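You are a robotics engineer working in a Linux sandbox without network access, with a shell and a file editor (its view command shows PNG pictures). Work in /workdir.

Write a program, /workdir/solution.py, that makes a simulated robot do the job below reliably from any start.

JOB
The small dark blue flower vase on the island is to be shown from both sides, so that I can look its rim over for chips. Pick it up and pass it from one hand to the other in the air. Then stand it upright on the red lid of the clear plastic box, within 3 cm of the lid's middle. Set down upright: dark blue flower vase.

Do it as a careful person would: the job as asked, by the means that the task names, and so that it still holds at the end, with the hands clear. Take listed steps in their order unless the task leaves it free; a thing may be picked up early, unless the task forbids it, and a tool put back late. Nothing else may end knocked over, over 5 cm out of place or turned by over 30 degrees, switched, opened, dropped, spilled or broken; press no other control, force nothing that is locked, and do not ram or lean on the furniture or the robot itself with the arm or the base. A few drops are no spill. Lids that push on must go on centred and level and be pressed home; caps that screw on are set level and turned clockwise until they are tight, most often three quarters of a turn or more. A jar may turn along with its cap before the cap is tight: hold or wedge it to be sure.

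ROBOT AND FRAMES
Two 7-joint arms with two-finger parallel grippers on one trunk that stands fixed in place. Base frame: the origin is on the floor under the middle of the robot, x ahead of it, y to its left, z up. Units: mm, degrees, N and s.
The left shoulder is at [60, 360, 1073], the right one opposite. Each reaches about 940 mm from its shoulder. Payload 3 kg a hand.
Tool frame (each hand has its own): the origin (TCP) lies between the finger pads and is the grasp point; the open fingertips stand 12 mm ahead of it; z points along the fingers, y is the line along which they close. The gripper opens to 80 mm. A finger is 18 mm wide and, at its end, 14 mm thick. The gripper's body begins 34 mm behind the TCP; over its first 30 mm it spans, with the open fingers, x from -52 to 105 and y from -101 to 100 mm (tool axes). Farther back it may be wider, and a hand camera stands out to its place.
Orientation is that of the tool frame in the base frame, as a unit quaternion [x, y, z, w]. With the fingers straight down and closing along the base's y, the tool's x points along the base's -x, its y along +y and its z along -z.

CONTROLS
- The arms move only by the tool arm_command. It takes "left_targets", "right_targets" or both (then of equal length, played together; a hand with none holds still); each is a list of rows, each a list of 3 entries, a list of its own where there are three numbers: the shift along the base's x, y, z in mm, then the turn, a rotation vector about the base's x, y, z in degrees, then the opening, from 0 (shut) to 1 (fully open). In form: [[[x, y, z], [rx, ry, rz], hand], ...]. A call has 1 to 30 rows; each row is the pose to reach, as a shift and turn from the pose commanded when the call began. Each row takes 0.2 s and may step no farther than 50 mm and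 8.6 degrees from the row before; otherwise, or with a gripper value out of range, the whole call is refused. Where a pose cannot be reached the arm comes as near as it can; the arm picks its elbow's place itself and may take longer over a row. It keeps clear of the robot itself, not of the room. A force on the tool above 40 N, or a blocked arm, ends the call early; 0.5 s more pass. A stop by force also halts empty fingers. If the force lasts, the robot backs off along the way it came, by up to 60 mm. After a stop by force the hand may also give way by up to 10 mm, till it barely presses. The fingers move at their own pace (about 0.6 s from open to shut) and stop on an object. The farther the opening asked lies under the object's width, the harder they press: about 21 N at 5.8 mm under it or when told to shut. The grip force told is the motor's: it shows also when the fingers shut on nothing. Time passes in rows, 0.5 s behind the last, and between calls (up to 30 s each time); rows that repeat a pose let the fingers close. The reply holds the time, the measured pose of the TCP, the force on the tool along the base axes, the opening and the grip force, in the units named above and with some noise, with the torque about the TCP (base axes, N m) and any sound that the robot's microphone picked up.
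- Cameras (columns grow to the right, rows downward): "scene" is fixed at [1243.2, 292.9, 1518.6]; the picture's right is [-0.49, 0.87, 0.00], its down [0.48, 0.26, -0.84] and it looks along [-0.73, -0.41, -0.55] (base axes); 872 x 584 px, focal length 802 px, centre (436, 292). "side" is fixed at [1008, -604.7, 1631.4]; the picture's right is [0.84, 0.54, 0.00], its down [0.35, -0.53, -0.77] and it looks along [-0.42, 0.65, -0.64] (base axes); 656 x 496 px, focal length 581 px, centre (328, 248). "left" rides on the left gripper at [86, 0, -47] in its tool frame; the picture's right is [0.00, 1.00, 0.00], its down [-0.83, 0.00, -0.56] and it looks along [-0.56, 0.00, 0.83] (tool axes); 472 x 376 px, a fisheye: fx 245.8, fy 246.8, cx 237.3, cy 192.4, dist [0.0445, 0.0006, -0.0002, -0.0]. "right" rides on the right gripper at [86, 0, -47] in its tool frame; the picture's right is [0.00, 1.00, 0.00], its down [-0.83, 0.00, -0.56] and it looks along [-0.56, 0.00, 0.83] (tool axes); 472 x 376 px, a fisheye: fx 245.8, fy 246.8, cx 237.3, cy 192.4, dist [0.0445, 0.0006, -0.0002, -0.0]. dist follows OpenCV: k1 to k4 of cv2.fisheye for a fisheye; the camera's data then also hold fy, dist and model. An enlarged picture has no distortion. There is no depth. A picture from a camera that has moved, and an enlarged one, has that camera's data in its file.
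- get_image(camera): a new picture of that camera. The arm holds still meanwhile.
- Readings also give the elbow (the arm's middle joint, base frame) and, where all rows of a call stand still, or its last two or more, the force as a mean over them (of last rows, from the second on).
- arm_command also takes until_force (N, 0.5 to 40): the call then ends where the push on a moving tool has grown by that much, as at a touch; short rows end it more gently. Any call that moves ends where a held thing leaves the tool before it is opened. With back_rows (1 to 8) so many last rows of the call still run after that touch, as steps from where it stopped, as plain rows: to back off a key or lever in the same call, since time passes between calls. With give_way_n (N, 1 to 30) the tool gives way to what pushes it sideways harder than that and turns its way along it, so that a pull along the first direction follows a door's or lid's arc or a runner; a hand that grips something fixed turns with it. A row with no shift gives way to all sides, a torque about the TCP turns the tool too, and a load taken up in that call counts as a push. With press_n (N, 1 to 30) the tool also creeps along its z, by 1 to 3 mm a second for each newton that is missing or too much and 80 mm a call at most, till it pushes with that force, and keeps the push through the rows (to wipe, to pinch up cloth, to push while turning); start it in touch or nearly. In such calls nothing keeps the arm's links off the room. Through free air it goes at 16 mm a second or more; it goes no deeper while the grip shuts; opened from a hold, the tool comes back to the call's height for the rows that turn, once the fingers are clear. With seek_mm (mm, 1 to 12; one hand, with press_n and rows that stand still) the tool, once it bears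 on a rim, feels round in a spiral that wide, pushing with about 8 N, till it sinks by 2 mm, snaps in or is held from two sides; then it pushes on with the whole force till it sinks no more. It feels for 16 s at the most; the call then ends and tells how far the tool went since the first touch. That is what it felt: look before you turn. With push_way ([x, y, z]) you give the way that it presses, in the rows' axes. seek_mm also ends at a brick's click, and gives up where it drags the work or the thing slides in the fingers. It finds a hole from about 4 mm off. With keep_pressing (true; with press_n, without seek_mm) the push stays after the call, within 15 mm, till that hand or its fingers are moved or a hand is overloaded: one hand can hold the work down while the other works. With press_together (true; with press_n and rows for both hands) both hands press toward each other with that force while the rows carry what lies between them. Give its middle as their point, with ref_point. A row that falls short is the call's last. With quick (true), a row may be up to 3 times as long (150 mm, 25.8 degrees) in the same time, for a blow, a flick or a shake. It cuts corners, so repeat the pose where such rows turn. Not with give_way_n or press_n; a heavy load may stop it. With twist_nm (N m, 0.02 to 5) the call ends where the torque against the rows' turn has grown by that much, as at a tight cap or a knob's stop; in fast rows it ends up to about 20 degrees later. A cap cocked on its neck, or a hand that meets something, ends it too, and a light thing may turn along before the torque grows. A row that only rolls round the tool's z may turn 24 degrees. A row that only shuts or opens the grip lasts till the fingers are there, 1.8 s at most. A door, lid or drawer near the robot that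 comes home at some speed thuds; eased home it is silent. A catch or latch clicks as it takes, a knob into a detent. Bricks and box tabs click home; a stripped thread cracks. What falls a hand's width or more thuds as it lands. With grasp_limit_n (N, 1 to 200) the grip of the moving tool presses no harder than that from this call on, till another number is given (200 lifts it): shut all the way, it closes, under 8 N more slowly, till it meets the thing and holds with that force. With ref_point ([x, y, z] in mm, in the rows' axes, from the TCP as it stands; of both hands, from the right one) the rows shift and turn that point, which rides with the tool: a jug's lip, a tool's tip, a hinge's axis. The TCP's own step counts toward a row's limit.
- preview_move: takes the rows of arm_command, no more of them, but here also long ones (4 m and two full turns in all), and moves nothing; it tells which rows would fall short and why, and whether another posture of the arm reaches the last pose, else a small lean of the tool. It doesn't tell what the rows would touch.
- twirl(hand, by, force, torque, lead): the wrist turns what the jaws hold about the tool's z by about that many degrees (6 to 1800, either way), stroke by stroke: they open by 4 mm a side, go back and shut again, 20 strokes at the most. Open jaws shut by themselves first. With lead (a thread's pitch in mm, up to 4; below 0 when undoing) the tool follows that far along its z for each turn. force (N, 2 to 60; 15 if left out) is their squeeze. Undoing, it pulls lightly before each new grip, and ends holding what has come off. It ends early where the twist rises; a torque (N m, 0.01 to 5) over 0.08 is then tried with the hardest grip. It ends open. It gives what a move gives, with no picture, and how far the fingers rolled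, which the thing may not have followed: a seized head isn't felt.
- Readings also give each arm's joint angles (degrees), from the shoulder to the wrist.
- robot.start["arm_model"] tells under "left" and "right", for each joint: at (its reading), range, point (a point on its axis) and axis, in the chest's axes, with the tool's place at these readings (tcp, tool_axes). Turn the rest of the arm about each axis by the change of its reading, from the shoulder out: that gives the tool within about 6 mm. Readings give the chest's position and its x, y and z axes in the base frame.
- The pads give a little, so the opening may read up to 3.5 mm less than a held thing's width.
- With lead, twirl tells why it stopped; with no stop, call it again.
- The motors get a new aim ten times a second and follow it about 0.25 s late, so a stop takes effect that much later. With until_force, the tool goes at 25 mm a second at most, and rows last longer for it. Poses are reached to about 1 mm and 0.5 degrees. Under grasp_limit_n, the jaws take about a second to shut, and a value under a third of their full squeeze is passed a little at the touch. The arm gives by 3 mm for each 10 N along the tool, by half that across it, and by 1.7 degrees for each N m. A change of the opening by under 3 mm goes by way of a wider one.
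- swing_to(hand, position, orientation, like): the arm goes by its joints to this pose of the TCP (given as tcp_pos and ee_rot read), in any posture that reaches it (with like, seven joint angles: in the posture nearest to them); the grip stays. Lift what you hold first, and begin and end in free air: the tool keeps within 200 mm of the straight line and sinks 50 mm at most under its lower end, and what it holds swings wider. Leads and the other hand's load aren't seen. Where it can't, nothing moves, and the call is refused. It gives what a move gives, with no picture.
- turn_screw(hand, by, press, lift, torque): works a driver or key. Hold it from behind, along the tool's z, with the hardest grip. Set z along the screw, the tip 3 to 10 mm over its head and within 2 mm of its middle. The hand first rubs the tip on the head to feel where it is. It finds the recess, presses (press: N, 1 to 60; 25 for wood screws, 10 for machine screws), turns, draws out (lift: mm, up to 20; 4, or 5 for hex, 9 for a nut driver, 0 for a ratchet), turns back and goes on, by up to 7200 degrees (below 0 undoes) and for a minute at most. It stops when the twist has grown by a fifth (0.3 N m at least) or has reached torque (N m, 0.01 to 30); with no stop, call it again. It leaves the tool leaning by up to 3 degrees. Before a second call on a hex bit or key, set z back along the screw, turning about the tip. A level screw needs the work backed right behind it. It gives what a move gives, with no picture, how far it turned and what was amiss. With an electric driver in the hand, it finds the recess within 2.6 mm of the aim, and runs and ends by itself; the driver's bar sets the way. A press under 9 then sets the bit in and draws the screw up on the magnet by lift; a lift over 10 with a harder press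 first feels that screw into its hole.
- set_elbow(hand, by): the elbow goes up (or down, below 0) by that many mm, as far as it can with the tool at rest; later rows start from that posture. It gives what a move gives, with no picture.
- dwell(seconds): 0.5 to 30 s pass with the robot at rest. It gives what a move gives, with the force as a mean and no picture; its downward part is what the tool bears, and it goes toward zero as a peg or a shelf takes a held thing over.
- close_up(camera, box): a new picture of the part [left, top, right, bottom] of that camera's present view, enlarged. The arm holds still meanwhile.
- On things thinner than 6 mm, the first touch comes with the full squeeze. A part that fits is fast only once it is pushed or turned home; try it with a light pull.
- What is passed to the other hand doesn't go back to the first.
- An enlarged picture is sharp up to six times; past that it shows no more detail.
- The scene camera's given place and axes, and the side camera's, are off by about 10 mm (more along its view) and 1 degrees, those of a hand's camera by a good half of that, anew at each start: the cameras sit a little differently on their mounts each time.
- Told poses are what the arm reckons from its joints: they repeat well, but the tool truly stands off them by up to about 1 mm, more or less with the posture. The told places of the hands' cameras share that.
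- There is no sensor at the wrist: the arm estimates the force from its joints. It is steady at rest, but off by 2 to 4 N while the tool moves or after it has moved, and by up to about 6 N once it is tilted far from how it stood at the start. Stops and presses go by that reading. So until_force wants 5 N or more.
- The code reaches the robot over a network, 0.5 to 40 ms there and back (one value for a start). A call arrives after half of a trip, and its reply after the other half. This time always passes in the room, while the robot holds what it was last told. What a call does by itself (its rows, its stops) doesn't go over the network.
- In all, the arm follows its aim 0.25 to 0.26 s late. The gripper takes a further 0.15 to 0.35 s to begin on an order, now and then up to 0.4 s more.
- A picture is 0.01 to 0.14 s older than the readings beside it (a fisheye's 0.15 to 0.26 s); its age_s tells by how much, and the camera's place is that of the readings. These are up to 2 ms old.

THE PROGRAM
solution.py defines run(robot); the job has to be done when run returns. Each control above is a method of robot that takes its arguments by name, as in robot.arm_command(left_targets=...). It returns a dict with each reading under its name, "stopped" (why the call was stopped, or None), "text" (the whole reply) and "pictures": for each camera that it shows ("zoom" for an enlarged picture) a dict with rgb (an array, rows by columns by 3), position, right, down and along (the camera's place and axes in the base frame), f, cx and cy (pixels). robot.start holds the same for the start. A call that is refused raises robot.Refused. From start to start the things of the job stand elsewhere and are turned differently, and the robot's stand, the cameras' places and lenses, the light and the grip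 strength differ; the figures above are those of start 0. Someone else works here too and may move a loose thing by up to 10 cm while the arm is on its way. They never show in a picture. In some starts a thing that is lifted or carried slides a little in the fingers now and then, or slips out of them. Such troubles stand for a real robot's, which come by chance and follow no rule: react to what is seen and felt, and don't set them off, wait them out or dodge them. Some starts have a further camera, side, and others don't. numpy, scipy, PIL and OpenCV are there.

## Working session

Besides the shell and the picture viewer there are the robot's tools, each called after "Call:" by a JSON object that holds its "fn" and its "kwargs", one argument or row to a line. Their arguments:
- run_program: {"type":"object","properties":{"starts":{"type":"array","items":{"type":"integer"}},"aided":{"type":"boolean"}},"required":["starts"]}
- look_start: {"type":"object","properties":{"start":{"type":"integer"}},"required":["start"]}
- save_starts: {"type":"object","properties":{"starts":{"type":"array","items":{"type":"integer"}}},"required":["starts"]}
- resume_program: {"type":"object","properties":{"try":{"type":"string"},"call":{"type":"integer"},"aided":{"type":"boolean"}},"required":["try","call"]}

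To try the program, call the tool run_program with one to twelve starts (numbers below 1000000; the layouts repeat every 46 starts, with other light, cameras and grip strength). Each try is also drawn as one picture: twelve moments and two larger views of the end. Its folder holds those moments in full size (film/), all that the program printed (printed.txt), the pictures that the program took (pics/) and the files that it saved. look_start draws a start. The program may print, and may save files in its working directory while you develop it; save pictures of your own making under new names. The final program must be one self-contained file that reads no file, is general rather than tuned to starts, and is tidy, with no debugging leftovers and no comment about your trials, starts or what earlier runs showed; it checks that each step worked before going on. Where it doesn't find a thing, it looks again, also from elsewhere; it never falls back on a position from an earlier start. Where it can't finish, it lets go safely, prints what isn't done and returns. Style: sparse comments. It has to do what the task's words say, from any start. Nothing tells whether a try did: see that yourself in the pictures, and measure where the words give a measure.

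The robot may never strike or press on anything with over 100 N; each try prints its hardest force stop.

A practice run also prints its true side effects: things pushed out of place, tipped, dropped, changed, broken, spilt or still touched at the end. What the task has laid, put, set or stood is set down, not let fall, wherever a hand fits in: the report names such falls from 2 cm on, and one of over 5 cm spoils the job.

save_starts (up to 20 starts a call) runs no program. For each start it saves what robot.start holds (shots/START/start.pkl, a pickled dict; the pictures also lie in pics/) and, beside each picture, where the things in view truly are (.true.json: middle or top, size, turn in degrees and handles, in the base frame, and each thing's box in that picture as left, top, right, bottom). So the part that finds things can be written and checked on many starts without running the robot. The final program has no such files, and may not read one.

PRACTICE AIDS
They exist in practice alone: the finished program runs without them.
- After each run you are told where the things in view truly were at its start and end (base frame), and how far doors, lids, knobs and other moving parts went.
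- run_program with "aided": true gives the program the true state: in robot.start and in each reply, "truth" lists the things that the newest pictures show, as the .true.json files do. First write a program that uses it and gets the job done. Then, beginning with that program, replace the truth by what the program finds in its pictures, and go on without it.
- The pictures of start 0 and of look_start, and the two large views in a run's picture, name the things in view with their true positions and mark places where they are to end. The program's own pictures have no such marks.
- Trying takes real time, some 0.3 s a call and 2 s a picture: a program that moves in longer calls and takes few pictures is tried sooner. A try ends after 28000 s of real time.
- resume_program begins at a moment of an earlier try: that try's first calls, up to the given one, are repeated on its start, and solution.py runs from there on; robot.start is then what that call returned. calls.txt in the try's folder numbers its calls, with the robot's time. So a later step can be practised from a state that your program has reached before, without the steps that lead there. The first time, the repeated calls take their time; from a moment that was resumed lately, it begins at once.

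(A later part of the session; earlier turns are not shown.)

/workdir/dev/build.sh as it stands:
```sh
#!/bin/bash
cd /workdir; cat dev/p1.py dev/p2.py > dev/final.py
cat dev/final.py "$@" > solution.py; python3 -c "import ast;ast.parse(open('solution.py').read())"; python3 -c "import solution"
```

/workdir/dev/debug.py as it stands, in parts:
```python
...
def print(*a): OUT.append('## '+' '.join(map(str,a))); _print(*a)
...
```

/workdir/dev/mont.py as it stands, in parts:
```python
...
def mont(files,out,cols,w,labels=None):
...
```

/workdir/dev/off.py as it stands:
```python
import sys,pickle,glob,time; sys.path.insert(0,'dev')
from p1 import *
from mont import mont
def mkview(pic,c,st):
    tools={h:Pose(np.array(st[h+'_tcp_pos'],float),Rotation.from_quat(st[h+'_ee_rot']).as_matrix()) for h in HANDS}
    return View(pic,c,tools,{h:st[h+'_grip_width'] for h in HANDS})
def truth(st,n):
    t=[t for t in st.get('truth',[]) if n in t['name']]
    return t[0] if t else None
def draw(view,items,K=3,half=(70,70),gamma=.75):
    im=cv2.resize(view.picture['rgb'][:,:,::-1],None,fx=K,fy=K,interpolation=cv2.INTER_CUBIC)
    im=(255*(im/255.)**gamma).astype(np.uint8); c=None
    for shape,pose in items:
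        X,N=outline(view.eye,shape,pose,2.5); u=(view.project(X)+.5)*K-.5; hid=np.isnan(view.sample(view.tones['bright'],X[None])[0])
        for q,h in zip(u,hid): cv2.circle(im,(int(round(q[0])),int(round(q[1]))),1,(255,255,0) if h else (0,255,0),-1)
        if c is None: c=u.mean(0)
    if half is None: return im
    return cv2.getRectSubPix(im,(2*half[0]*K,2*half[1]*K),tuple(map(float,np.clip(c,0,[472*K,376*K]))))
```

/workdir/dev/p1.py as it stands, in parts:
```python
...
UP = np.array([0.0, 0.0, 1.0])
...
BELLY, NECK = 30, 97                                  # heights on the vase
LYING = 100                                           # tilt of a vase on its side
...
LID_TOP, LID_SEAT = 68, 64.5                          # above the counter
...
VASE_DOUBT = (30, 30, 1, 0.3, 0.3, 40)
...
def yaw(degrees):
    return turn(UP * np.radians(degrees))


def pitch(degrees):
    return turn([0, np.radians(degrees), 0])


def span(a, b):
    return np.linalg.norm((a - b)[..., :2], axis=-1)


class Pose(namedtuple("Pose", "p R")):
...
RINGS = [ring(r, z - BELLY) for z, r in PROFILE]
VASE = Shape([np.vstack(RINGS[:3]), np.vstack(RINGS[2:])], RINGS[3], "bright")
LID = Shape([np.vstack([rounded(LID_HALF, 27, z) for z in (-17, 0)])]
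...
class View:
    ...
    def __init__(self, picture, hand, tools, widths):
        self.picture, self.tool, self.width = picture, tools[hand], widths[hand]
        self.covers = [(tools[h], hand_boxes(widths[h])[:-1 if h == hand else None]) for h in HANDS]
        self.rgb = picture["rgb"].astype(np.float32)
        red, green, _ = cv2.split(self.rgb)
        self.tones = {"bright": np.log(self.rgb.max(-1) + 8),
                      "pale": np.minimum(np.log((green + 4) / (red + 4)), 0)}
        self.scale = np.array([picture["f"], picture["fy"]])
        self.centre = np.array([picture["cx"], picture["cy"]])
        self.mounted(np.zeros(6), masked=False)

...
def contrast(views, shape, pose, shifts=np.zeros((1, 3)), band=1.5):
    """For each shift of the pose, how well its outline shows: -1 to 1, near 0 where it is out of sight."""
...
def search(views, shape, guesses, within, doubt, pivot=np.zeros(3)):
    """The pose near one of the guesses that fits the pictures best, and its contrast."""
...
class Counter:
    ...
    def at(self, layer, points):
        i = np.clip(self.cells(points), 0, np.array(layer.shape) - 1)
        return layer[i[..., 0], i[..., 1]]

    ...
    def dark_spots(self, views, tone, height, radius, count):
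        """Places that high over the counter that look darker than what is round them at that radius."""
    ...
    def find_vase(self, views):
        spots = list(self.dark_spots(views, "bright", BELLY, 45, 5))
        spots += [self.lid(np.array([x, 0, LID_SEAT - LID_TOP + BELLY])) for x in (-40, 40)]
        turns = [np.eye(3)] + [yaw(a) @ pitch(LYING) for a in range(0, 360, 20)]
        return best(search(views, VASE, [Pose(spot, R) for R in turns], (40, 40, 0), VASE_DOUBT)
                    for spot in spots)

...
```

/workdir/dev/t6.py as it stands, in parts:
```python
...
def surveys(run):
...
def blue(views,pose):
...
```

```bash
cd /workdir; cp dev/p1.py dev/p1_v1.py; python3 - <<'E'
s=open('dev/p1.py').read()
def rep(a,b):
    global s
    assert s.count(a)==1,(a,s.count(a))
    s=s.replace(a,b)
rep('''RINGS[3], "bright")''','''RINGS[3], "warm")''')
rep('''        red, green, _ = cv2.split(self.rgb)
        self.tones = {"bright": np.log(self.rgb.max(-1) + 8),
                      "pale": np.minimum(np.log((green + 4) / (red + 4)), 0)}
''','''        red, green, blue = cv2.split(self.rgb)
        warmth = np.log((red + 8) / (blue + 8))
        self.tones = {"bright": np.log(self.rgb.max(-1) + 8),
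                      "warm": np.log(red + 8) + 3 * np.minimum(warmth, np.median(warmth) + 0.15),
                      "pale": np.minimum(np.log((green + 4) / (red + 4)), 0)}
''')
rep('''self.dark_spots(views, "bright", BELLY''','''self.dark_spots(views, "warm", BELLY''')
open('dev/p1.py','w').write(s)
E
cat > dev/t9.py <<'E'
from t6 import *
ims=[]
for run in sys.argv[1:]:
    for k,(C,V,tv) in enumerate(surveys(run)):
        if tv is None: continue
        share=cv2.blur(C.ever_bare.astype(np.float32),(61,61))
        turns = [np.eye(3)] + [yaw(a) @ pitch(LYING) for a in range(0, 360, 20)]
        line=f"{run[5:]} {k} {tv['centre']} {tv['tilt']}"
        for i,spot in enumerate(C.dark_spots(V,'warm',BELLY,45,6)):
            p,s=search(V,VASE,[Pose(spot,R) for R in turns],(40,40,0),VASE_DOUBT)
            ok=span(p(27.5*UP),np.array(tv['centre']))<12
            if ok or s>.45: line+='\n     %d %s tilt %.0f s %.2f share %.2f edge %.0f %s'%(i,p.p.round(),p.tilt,s,C.at(share,p.p),C.at(C.to_edge,p.p),'<<<' if ok else '')
        print(line)
    ims.append(np.dstack([C.ever_bare*200,np.minimum(C.to_edge,20)*5,(share>.5)*100]).astype(np.uint8))
mont(ims,'/tmp/m%s.png'%sys.argv[1][-1],4,450)
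E
python3 dev/t9.py runs/013_start{2,15,16,18} > /tmp/a.txt & python3 dev/t9.py runs/013_start{20,22,23,19} > /tmp/b.txt; wait; cat /tmp/a.txt /tmp/b.txt; python3 -c "
import cv2,numpy as np;cv2.imwrite('dev/m1.png',np.vstack([cv2.imread('/tmp/m2.png'),cv2.imread('/tmp/m0.png')]))"
```

```text
013_start2 0 [860.0, -10.0, 972.0] 0
     0 [1035. -141.  941.] tilt 100 s 0.70 share 0.91 edge 204 
     1 [853. -10. 941.] tilt 0 s 0.87 share 0.93 edge 188 <<<
013_start2 1 [841.0, -49.0, 939.0] 100
     0 [834. -77. 941.] tilt 100 s 0.71 share 0.98 edge 168 <<<
     1 [1051. -145.  941.] tilt 0 s 0.58 share 0.96 edge 188 
     2 [832. -69. 941.] tilt 100 s 0.57 share 0.98 edge 168 <<<
013_start2 2 [841.0, -49.0, 939.0] 100
     0 [1048. -142.  941.] tilt 100 s 0.75 share 0.97 edge 192 
     1 [1047. -142.  941.] tilt 100 s 0.75 share 0.97 edge 192 
     2 [835. -74. 941.] tilt 100 s 0.76 share 0.98 edge 172 <<<
013_start2 3 [841.0, -49.0, 939.0] 100
     0 [1037. -141.  941.] tilt 100 s 0.80 share 0.96 edge 204 
     1 [833. -77. 941.] tilt 100 s 0.80 share 0.98 edge 168 <<<
     2 [ 972. -497.  941.] tilt 100 s 0.48 share 0.55 edge 11 
     3 [830. -72. 941.] tilt 100 s 0.77 share 0.98 edge 168 <<<
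013_start15 0 [905.0, 100.0, 972.0] 0
     0 [1096.  -33.  946.] tilt 100 s 0.58 share 0.92 edge 136 
     1 [903.  99. 946.] tilt 0 s 0.88 share 0.96 edge 280 <<<
013_start15 1 [686.0, 116.0, 937.0] 103
     0 [709. 106. 945.] tilt 100 s 0.83 share 0.83 edge 84 <<<
     1 [1094.  -31.  946.] tilt 100 s 0.76 share 0.96 edge 140 
     2 [1161. -511.  946.] tilt 100 s 0.54 share 0.46 edge 11 
013_start16 0 [860.0, 177.0, 972.0] 0
     0 [1041.   47.  947.] tilt 100 s 0.54 share 0.93 edge 200 
     1 [1039.   48.  947.] tilt 100 s 0.55 share 0.93 edge 200 
     2 [856. 176. 947.] tilt 0 s 0.87 share 0.96 edge 184 <<<
013_start16 1 [836.0, 156.0, 939.0] 100
     0 [1043.   46.  947.] tilt 0 s 0.74 share 0.97 edge 196 
     1 [823. 130. 947.] tilt 100 s 0.87 share 0.97 edge 152 <<<
     2 [1045.   46.  947.] tilt 0 s 0.74 share 0.97 edge 196 
     4 [ 763. -625.  947.] tilt 100 s 0.46 share 0.48 edge 60 
013_start18 0 [810.0, 34.0, 972.0] 0
     0 [1001.  -97.  945.] tilt 100 s 0.69 share 0.95 edge 232 
     1 [808.  33. 945.] tilt 0 s 0.86 share 0.96 edge 200 <<<
     5 [ 889. -644.  945.] tilt 100 s 0.47 share 0.21 edge 40 
013_start18 1 [811.0, 30.0, 972.0] 0
     0 [1003.  -97.  945.] tilt 100 s 0.63 share 0.96 edge 228 
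     1 [810.  29. 945.] tilt 0 s 0.83 share 0.97 edge 204 <<<
013_start18 2 [911.0, 17.0, 939.0] 100
     0 [998. -98. 945.] tilt 100 s 0.64 share 0.96 edge 232 
     1 [882.  17. 945.] tilt 100 s 0.78 share 0.99 edge 276 <<<
013_start20 0 [810.0, -22.0, 972.0] 0
     0 [1007. -150.  946.] tilt 100 s 0.80 share 0.88 edge 209 
     1 [808. -23. 946.] tilt 0 s 0.91 share 0.93 edge 168 <<<
     5 [1161.  418.  946.] tilt 100 s 0.47 share 0.86 edge 46 
013_start20 1 [807.0, -62.0, 939.0] 100
     0 [ 998. -152.  946.] tilt 100 s 0.75 share 0.97 edge 224 
     1 [800. -90. 946.] tilt 100 s 0.67 share 0.95 edge 160 <<<
     2 [800. -74. 946.] tilt 100 s 0.46 share 0.96 edge 160 
     4 [1258.  450.  946.] tilt 100 s 0.49 share 0.88 edge 4 
013_start22 0 [760.0, 118.0, 972.0] 0
     0 [952. -13. 946.] tilt 100 s 0.67 share 0.97 edge 236 
     1 [758. 116. 946.] tilt 0 s 0.88 share 0.97 edge 192 <<<
     2 [1145. -574.  946.] tilt 100 s 0.59 share 0.34 edge 24 
     3 [1156. -577.  946.] tilt 100 s 0.59 share 0.31 edge 12 
013_start22 1 [883.0, 64.0, 939.0] 100
     0 [956. -18. 946.] tilt 100 s 0.67 share 0.97 edge 232 
     1 [856.  74. 946.] tilt 100 s 0.78 share 0.98 edge 288 <<<
     2 [856.  74. 946.] tilt 100 s 0.78 share 0.98 edge 288 <<<
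     3 [ 998. -541.  946.] tilt 100 s 0.51 share 0.70 edge 144 
     4 [1250.  510.  946.] tilt 100 s 0.60 share 0.86 edge 4 
     5 [ 677. -673.  946.] tilt 100 s 0.46 share 0.82 edge 12 
013_start23 0 [760.0, 276.0, 972.0] 0
     0 [949. 142. 945.] tilt 100 s 0.72 share 0.96 edge 240 
     1 [756. 274. 945.] tilt 0 s 0.92 share 0.95 edge 180 <<<
     2 [1246.  568.  945.] tilt 100 s 0.73 share 0.76 edge 4 
     3 [1246.  567.  945.] tilt 100 s 0.73 share 0.76 edge 4 
013_start23 1 [719.0, 273.0, 939.0] 100
     0 [948. 146. 945.] tilt 0 s 0.60 share 0.97 edge 240 
     1 [719. 245. 945.] tilt 100 s 0.74 share 0.98 edge 144 <<<
     2 [1115. -458.  945.] tilt 100 s 0.67 share 0.37 edge 14 
     4 [719. 245. 945.] tilt 100 s 0.73 share 0.98 edge 144 <<<
     5 [1267.  536.  945.] tilt 100 s 0.60 share 0.77 edge 4 
013_start19 0 [915.0, 100.0, 972.0] 0
     0 [913.  97. 946.] tilt 0 s 0.87 share 0.96 edge 280 <<<
     1 [1086.  -34.  946.] tilt 100 s 0.59 share 0.87 edge 146 
013_start19 1 [868.0, -119.0, 1036.0] 0
     0 [1111.  -36.  946.] tilt 100 s 0.79 share 0.95 edge 121 
     1 [1111.  -36.  946.] tilt 100 s 0.79 share 0.95 edge 121 
013_start19 2 [874.0, -147.0, 1036.0] 0
     0 [1110.  -36.  946.] tilt 100 s 0.79 share 0.95 edge 121 
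     1 [1091.  -33.  946.] tilt 100 s 0.48 share 0.96 edge 142 
     4 [ 944. -213.  946.] tilt 0 s 0.46 share 0.84 edge 284 
```

View /workdir/dev/m1.png

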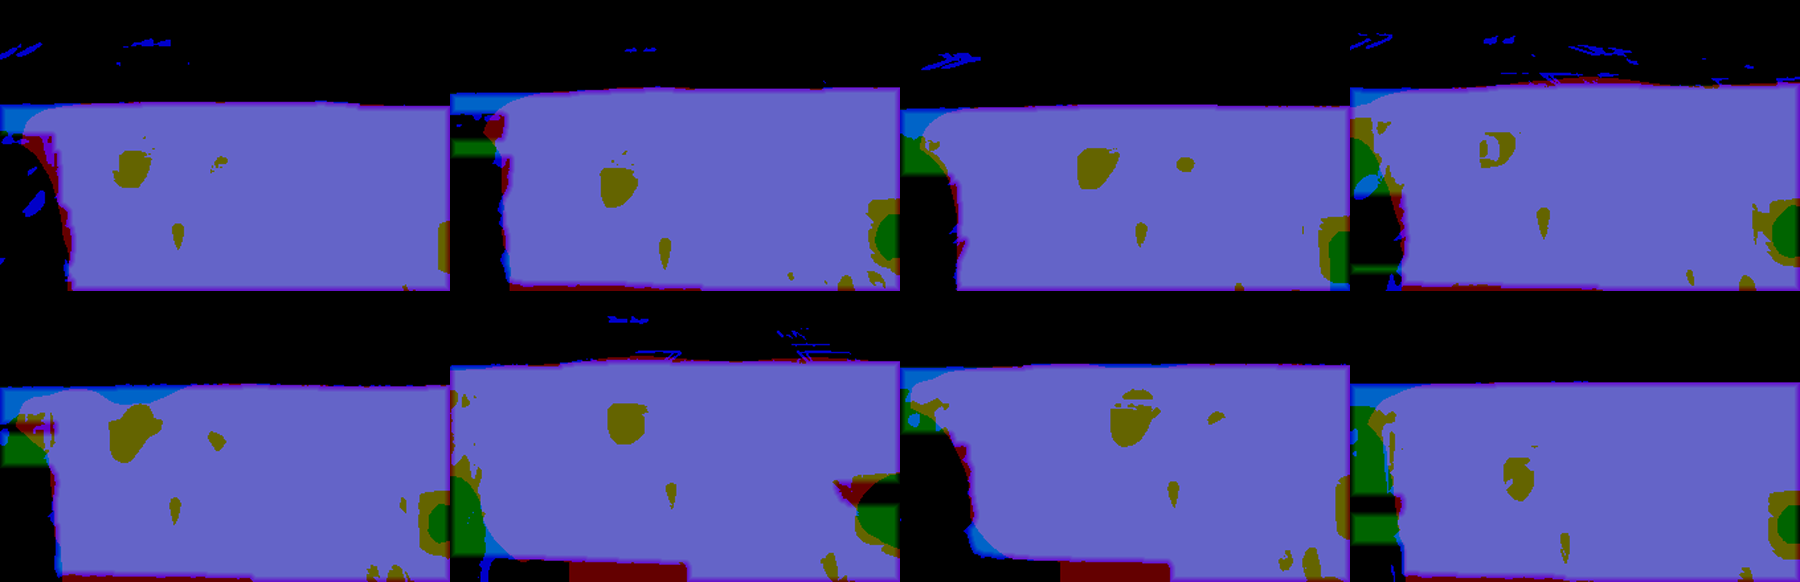

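```bash
cd /workdir; sed -i 's/3 \* np.minimum(warmth, np.median(warmth) + 0.15)/3 * np.clip(warmth - np.median(warmth), -0.35, 0.15)/' dev/p1.py
cat > dev/t9.py <<'E'
from t6 import *
import t6
for run in sys.argv[1:]:
    for k,(C,V,tv) in enumerate(surveys(run)):
        if tv is None: continue
        t6.C=C
        share=cv2.blur(C.ever_bare.astype(np.float32),(61,61))
        turns = [np.eye(3)] + [yaw(a) @ pitch(LYING) for a in range(0, 360, 20)]
        spots=list(C.dark_spots(V,'warm',BELLY,45,5))+[C.lid(np.array([x, 0, LID_SEAT - LID_TOP + BELLY])) for x in (-40, 40)]
        for i,spot in enumerate(spots):
            p,s=search(V,VASE,[Pose(spot,R) for R in turns],(40,40,0),VASE_DOUBT)
            ok=span(p(27.5*UP),np.array(tv['centre']))<12 and abs(p.tilt-tv['tilt'])<20
            pw=span(p.p,C.lid.p+[230,120,0])<70
            b=contrast(V,VASE._replace(tone='bright'),p)[0]
            if ok or s>.45: print('T%d'%(tv['tilt']>45) if ok else 'PW' if pw else 'F ',run[5:],k,i,'%s tilt %.0f s %.2f b %.2f share %.2f edge %.0f'%(p.p.round(),p.tilt,s,b,C.at(share,p.p),C.at(C.to_edge,p.p)),blue(V,p),flush=True)
E
python3 dev/t9.py runs/013_* runs/011_start{1,3,5} > /tmp/a.txt & python3 dev/t9.py runs/012_* > /tmp/b.txt; wait; cat /tmp/a.txt /tmp/b.txt > /tmp/c.txt; grep ^T1 /tmp/c.txt; grep ^T0 /tmp/c.txt | awk '{for(i=1;i<=NF;i++) if($i=="s") print $(i+1),$0}' | sort -n | head -8;  for k in PW F; do grep "^$k" /tmp/c.txt | awk '{for(i=1;i<=NF;i++) if($i=="s") print $(i+1),$0}' | sort -rn | head -22; done
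```

```text
T1 013_start15 1 0 [709. 106. 945.] tilt 100 s 0.83 b 0.49 share 0.83 edge 84 [(0.34, -1.27), (0.26, -0.81)]
T1 013_start16 1 1 [823. 130. 947.] tilt 100 s 0.87 b 0.68 share 0.97 edge 152 [(0.24, -1.15), (0.35, -1.24)]
T1 013_start18 2 1 [882.  17. 945.] tilt 100 s 0.78 b 0.55 share 0.99 edge 276 [(0.09, -0.8), (0.18, -0.73)]
T1 013_start2 1 0 [834. -77. 941.] tilt 100 s 0.71 b 0.50 share 0.98 edge 168 [(0.25, -1.05), (0.24, -1.04)]
T1 013_start2 1 2 [832. -69. 941.] tilt 100 s 0.57 b 0.39 share 0.98 edge 168 [(0.24, -1.03), (0.19, -0.85)]
T1 013_start2 2 2 [835. -74. 941.] tilt 100 s 0.76 b 0.51 share 0.98 edge 172 [(0.24, -1.02), (0.29, -1.06)]
T1 013_start2 3 1 [833. -77. 941.] tilt 100 s 0.80 b 0.55 share 0.98 edge 168 [(0.16, -0.88), (0.18, -0.69)]
T1 013_start2 3 3 [830. -72. 941.] tilt 100 s 0.77 b 0.55 share 0.98 edge 168 [(0.11, -0.61), (0.16, -0.61)]
T1 013_start20 1 1 [800. -90. 946.] tilt 100 s 0.67 b 0.51 share 0.95 edge 160 [(0.33, -1.35), (0.28, -1.21)]
T1 013_start22 1 0 [856.  74. 946.] tilt 100 s 0.78 b 0.48 share 0.98 edge 288 [(0.2, -0.87), (0.32, -0.99)]
T1 013_start22 1 2 [856.  74. 946.] tilt 100 s 0.78 b 0.48 share 0.98 edge 288 [(0.19, -0.87), (0.32, -0.99)]
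T1 013_start23 1 0 [719. 245. 945.] tilt 100 s 0.74 b 0.51 share 0.98 edge 144 [(0.23, -0.9), (0.23, -0.98)]
T1 013_start23 1 4 [719. 245. 945.] tilt 100 s 0.73 b 0.51 share 0.98 edge 144 [(0.23, -0.9), (0.23, -0.98)]
0.73 T0 012_start2 1 5 [ 817. -263. 1006.] tilt 0 s 0.73 b 0.72 share 0.84 edge 148 [(0.16, -0.74), (0.48, -1.49)]
0.73 T0 012_start2 1 6 [ 817. -263. 1006.] tilt 0 s 0.73 b 0.72 share 0.84 edge 148 [(0.16, -0.74), (0.48, -1.49)]
0.77 T0 011_start1 1 5 [ 816. -230. 1008.] tilt 0 s 0.77 b 0.71 share 0.84 edge 152 [(0.18, -0.86), (0.44, -1.42)]
0.77 T0 011_start1 1 6 [ 816. -230. 1008.] tilt 0 s 0.77 b 0.72 share 0.84 edge 152 [(0.2, -0.93), (0.44, -1.42)]
0.83 T0 011_start5 1 5 [ 720.  -12. 1010.] tilt 0 s 0.83 b 0.82 share 0.81 edge 144 [(0.24, -1.04), (0.35, -0.93)]
0.83 T0 011_start5 1 6 [ 720.  -12. 1010.] tilt 0 s 0.83 b 0.82 share 0.81 edge 144 [(0.24, -1.04), (0.34, -0.93)]
0.83 T0 012_start4 2 5 [ 769. -143. 1010.] tilt 0 s 0.83 b 0.82 share 0.78 edge 100 [(0.18, -0.79), (0.31, -0.88)]
0.83 T0 012_start4 2 6 [ 769. -143. 1010.] tilt 0 s 0.83 b 0.82 share 0.78 edge 100 [(0.19, -0.8), (0.31, -0.88)]
0.80 PW 012_start13 0 0 [949. 112. 945.] tilt 0 s 0.80 b 0.18 share 0.97 edge 249 [(0.44, -0.39), (0.44, -0.36)]
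0.78 PW 012_start10 1 1 [1002.  125.  945.] tilt 100 s 0.78 b 0.18 share 0.97 edge 240 [(0.4, -0.33)]
0.78 PW 012_start0 0 0 [1042.  -34.  945.] tilt 100 s 0.78 b 0.42 share 0.89 edge 184 [(0.43, -0.42), (0.45, -0.51), (0.46, -0.35)]
0.77 PW 013_start20 0 0 [ 998. -152.  946.] tilt 0 s 0.77 b 0.32 share 0.88 edge 217 [(0.45, -0.29), (0.43, -0.31), (0.43, -0.38)]
0.77 PW 012_start10 1 0 [1000.  126.  945.] tilt 100 s 0.77 b 0.18 share 0.97 edge 240 [(0.41, -0.32)]
0.75 PW 012_start4 2 0 [1008.  -34.  945.] tilt 100 s 0.75 b 0.22 share 0.97 edge 232 [(0.43, -0.44)]
0.75 PW 012_start13 1 0 [955. 111. 945.] tilt 100 s 0.75 b 0.11 share 0.97 edge 241 [(0.43, -0.44), (0.45, -0.34)]
0.75 PW 011_start3 0 0 [999. 148. 945.] tilt 100 s 0.75 b 0.29 share 0.96 edge 240 [(0.43, -0.46), (0.42, -0.43), (0.4, -0.25)]
0.75 PW 011_start1 0 2 [1050. -113.  944.] tilt 100 s 0.75 b 0.24 share 0.87 edge 188 [(0.39, -0.26)]
0.75 PW 011_start1 0 1 [1043. -114.  944.] tilt 100 s 0.75 b 0.22 share 0.86 edge 196 [(0.42, -0.26)]
0.74 PW 013_start20 1 0 [ 996. -151.  946.] tilt 100 s 0.74 b 0.28 share 0.97 edge 228 [(0.47, -0.46)]
0.74 PW 013_start2 3 0 [1034. -141.  941.] tilt 100 s 0.74 b 0.21 share 0.96 edge 208 [(0.46, -0.3)]
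0.74 PW 013_start19 2 0 [1109.  -36.  946.] tilt 100 s 0.74 b 0.04 share 0.96 edge 125 [(0.41, -0.35), (0.43, -0.32)]
0.74 PW 013_start19 1 1 [1110.  -36.  946.] tilt 100 s 0.74 b 0.04 share 0.95 edge 121 [(0.41, -0.32), (0.44, -0.31)]
0.74 PW 013_start19 1 0 [1110.  -36.  946.] tilt 100 s 0.74 b 0.04 share 0.96 edge 125 [(0.41, -0.31), (0.43, -0.31)]
0.74 PW 013_start16 1 2 [1045.   46.  947.] tilt 0 s 0.74 b 0.12 share 0.97 edge 196 [(0.45, -0.39)]
0.74 PW 013_start16 1 0 [1044.   46.  947.] tilt 0 s 0.74 b 0.12 share 0.97 edge 196 [(0.46, -0.38)]
0.74 PW 012_start14 2 0 [948.  -6. 946.] tilt 100 s 0.74 b 0.03 share 0.98 edge 236 [(0.44, -0.28), (0.42, -0.33)]
0.73 PW 012_start9 1 0 [953. -32. 945.] tilt 100 s 0.73 b 0.18 share 0.98 edge 236 [(0.44, -0.43), (0.46, -0.29)]
0.73 PW 012_start4 1 0 [1000.  -32.  945.] tilt 100 s 0.73 b 0.16 share 0.97 edge 240 [(0.44, -0.42), (0.44, -0.4)]
0.73 PW 012_start11 1 0 [957. -82. 946.] tilt 100 s 0.73 b 0.26 share 0.93 edge 284 [(0.44, -0.42), (0.46, -0.3)]
0.71 PW 013_start2 2 0 [1048. -142.  941.] tilt 100 s 0.71 b 0.20 share 0.97 edge 192 [(0.43, -0.3)]
0.77 F  012_start14 1 2 [1246. -588.  946.] tilt 100 s 0.77 b 0.61 share 0.36 edge 4 [(0.15, -0.53)]
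0.73 F  013_start23 0 3 [1246.  567.  945.] tilt 100 s 0.73 b 0.72 share 0.76 edge 4 [(-0.01, -1.2), (-0.0, -1.41)]
0.73 F  013_start23 0 2 [1246.  568.  945.] tilt 100 s 0.73 b 0.72 share 0.76 edge 4 [(-0.01, -1.21), (-0.0, -1.41)]
0.69 F  012_start14 0 2 [1247. -582.  946.] tilt 100 s 0.69 b 0.38 share 0.37 edge 4 [(0.15, -0.59), (0.17, -0.43), (0.21, -0.22), (0.2, -0.19)]
0.68 F  012_start9 0 4 [1227.  512.  945.] tilt 100 s 0.68 b 0.65 share 0.81 edge 12 [(0.0, -1.13), (0.05, -1.01), (0.09, -1.14)]
0.68 F  012_start15 1 1 [ 943. -405.  944.] tilt 100 s 0.68 b 0.61 share 0.99 edge 140 [(0.33, -0.99)]
0.66 F  012_start13 0 2 [1253.  490.  945.] tilt 100 s 0.66 b 0.61 share 0.87 edge 4 [(0.01, -1.13), (0.0, -0.93), (-0.0, -1.16)]
0.65 F  012_start15 1 3 [1170. -662.  944.] tilt 100 s 0.65 b 0.58 share 0.48 edge 4 [(0.41, -1.34)]
0.65 F  012_start13 0 4 [1244.  583.  945.] tilt 100 s 0.65 b 0.53 share 0.86 edge 4 [(0.04, -1.01), (0.02, -0.96), (0.18, -1.08), (0.19, -1.04)]
0.64 F  013_start23 1 2 [1117. -453.  945.] tilt 100 s 0.64 b 0.41 share 0.40 edge 22 [(0.24, -0.96)]
0.64 F  012_start9 0 3 [1263.  436.  945.] tilt 100 s 0.64 b 0.59 share 0.82 edge 4 [(-0.02, -1.19), (-0.01, -1.17), (-0.02, -1.24)]
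0.64 F  012_start4 1 2 [1213. -512.  945.] tilt 100 s 0.64 b 0.48 share 0.52 edge 8 [(0.22, -1.13)]
0.61 F  011_start5 0 2 [1245.  637.  946.] tilt 100 s 0.61 b 0.47 share 0.84 edge 4 [(0.03, -1.11), (0.01, -1.16), (0.11, -0.81), (0.13, -0.73)]
0.60 F  013_start22 1 4 [1242.  508.  946.] tilt 100 s 0.60 b 0.54 share 0.86 edge 4 [(0.05, -1.09), (0.1, -1.01)]
0.60 F  012_start15 1 4 [625. 445. 944.] tilt 100 s 0.60 b 0.56 share 0.50 edge 0 [(0.09, -0.81)]
0.60 F  012_start15 1 2 [1004. -627.  944.] tilt 100 s 0.60 b 0.57 share 0.77 edge 56 [(0.45, -1.06)]
0.59 F  013_start22 0 3 [1156. -577.  946.] tilt 100 s 0.59 b 0.31 share 0.31 edge 12 [(0.09, -0.75), (0.11, -0.73), (0.18, -0.22)]
0.59 F  013_start22 0 2 [1145. -574.  946.] tilt 100 s 0.59 b 0.32 share 0.34 edge 24 [(0.09, -0.77), (0.11, -0.75), (0.18, -0.27)]
0.56 F  012_start14 1 3 [1252.  436.  946.] tilt 100 s 0.56 b 0.50 share 0.85 edge 4 [(0.01, -1.08), (-0.03, -1.14)]
0.56 F  011_start5 0 4 [1264.  538.  946.] tilt 100 s 0.56 b 0.51 share 0.82 edge 4 [(-0.04, -1.06), (-0.05, -1.05), (-0.05, -1.03)]
0.54 F  013_start15 1 2 [1162. -511.  946.] tilt 100 s 0.54 b 0.32 share 0.46 edge 9 [(0.26, -0.96)]
0.51 F  013_start22 1 3 [ 998. -541.  946.] tilt 100 s 0.51 b 0.33 share 0.70 edge 144 [(0.25, -0.59)]
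```

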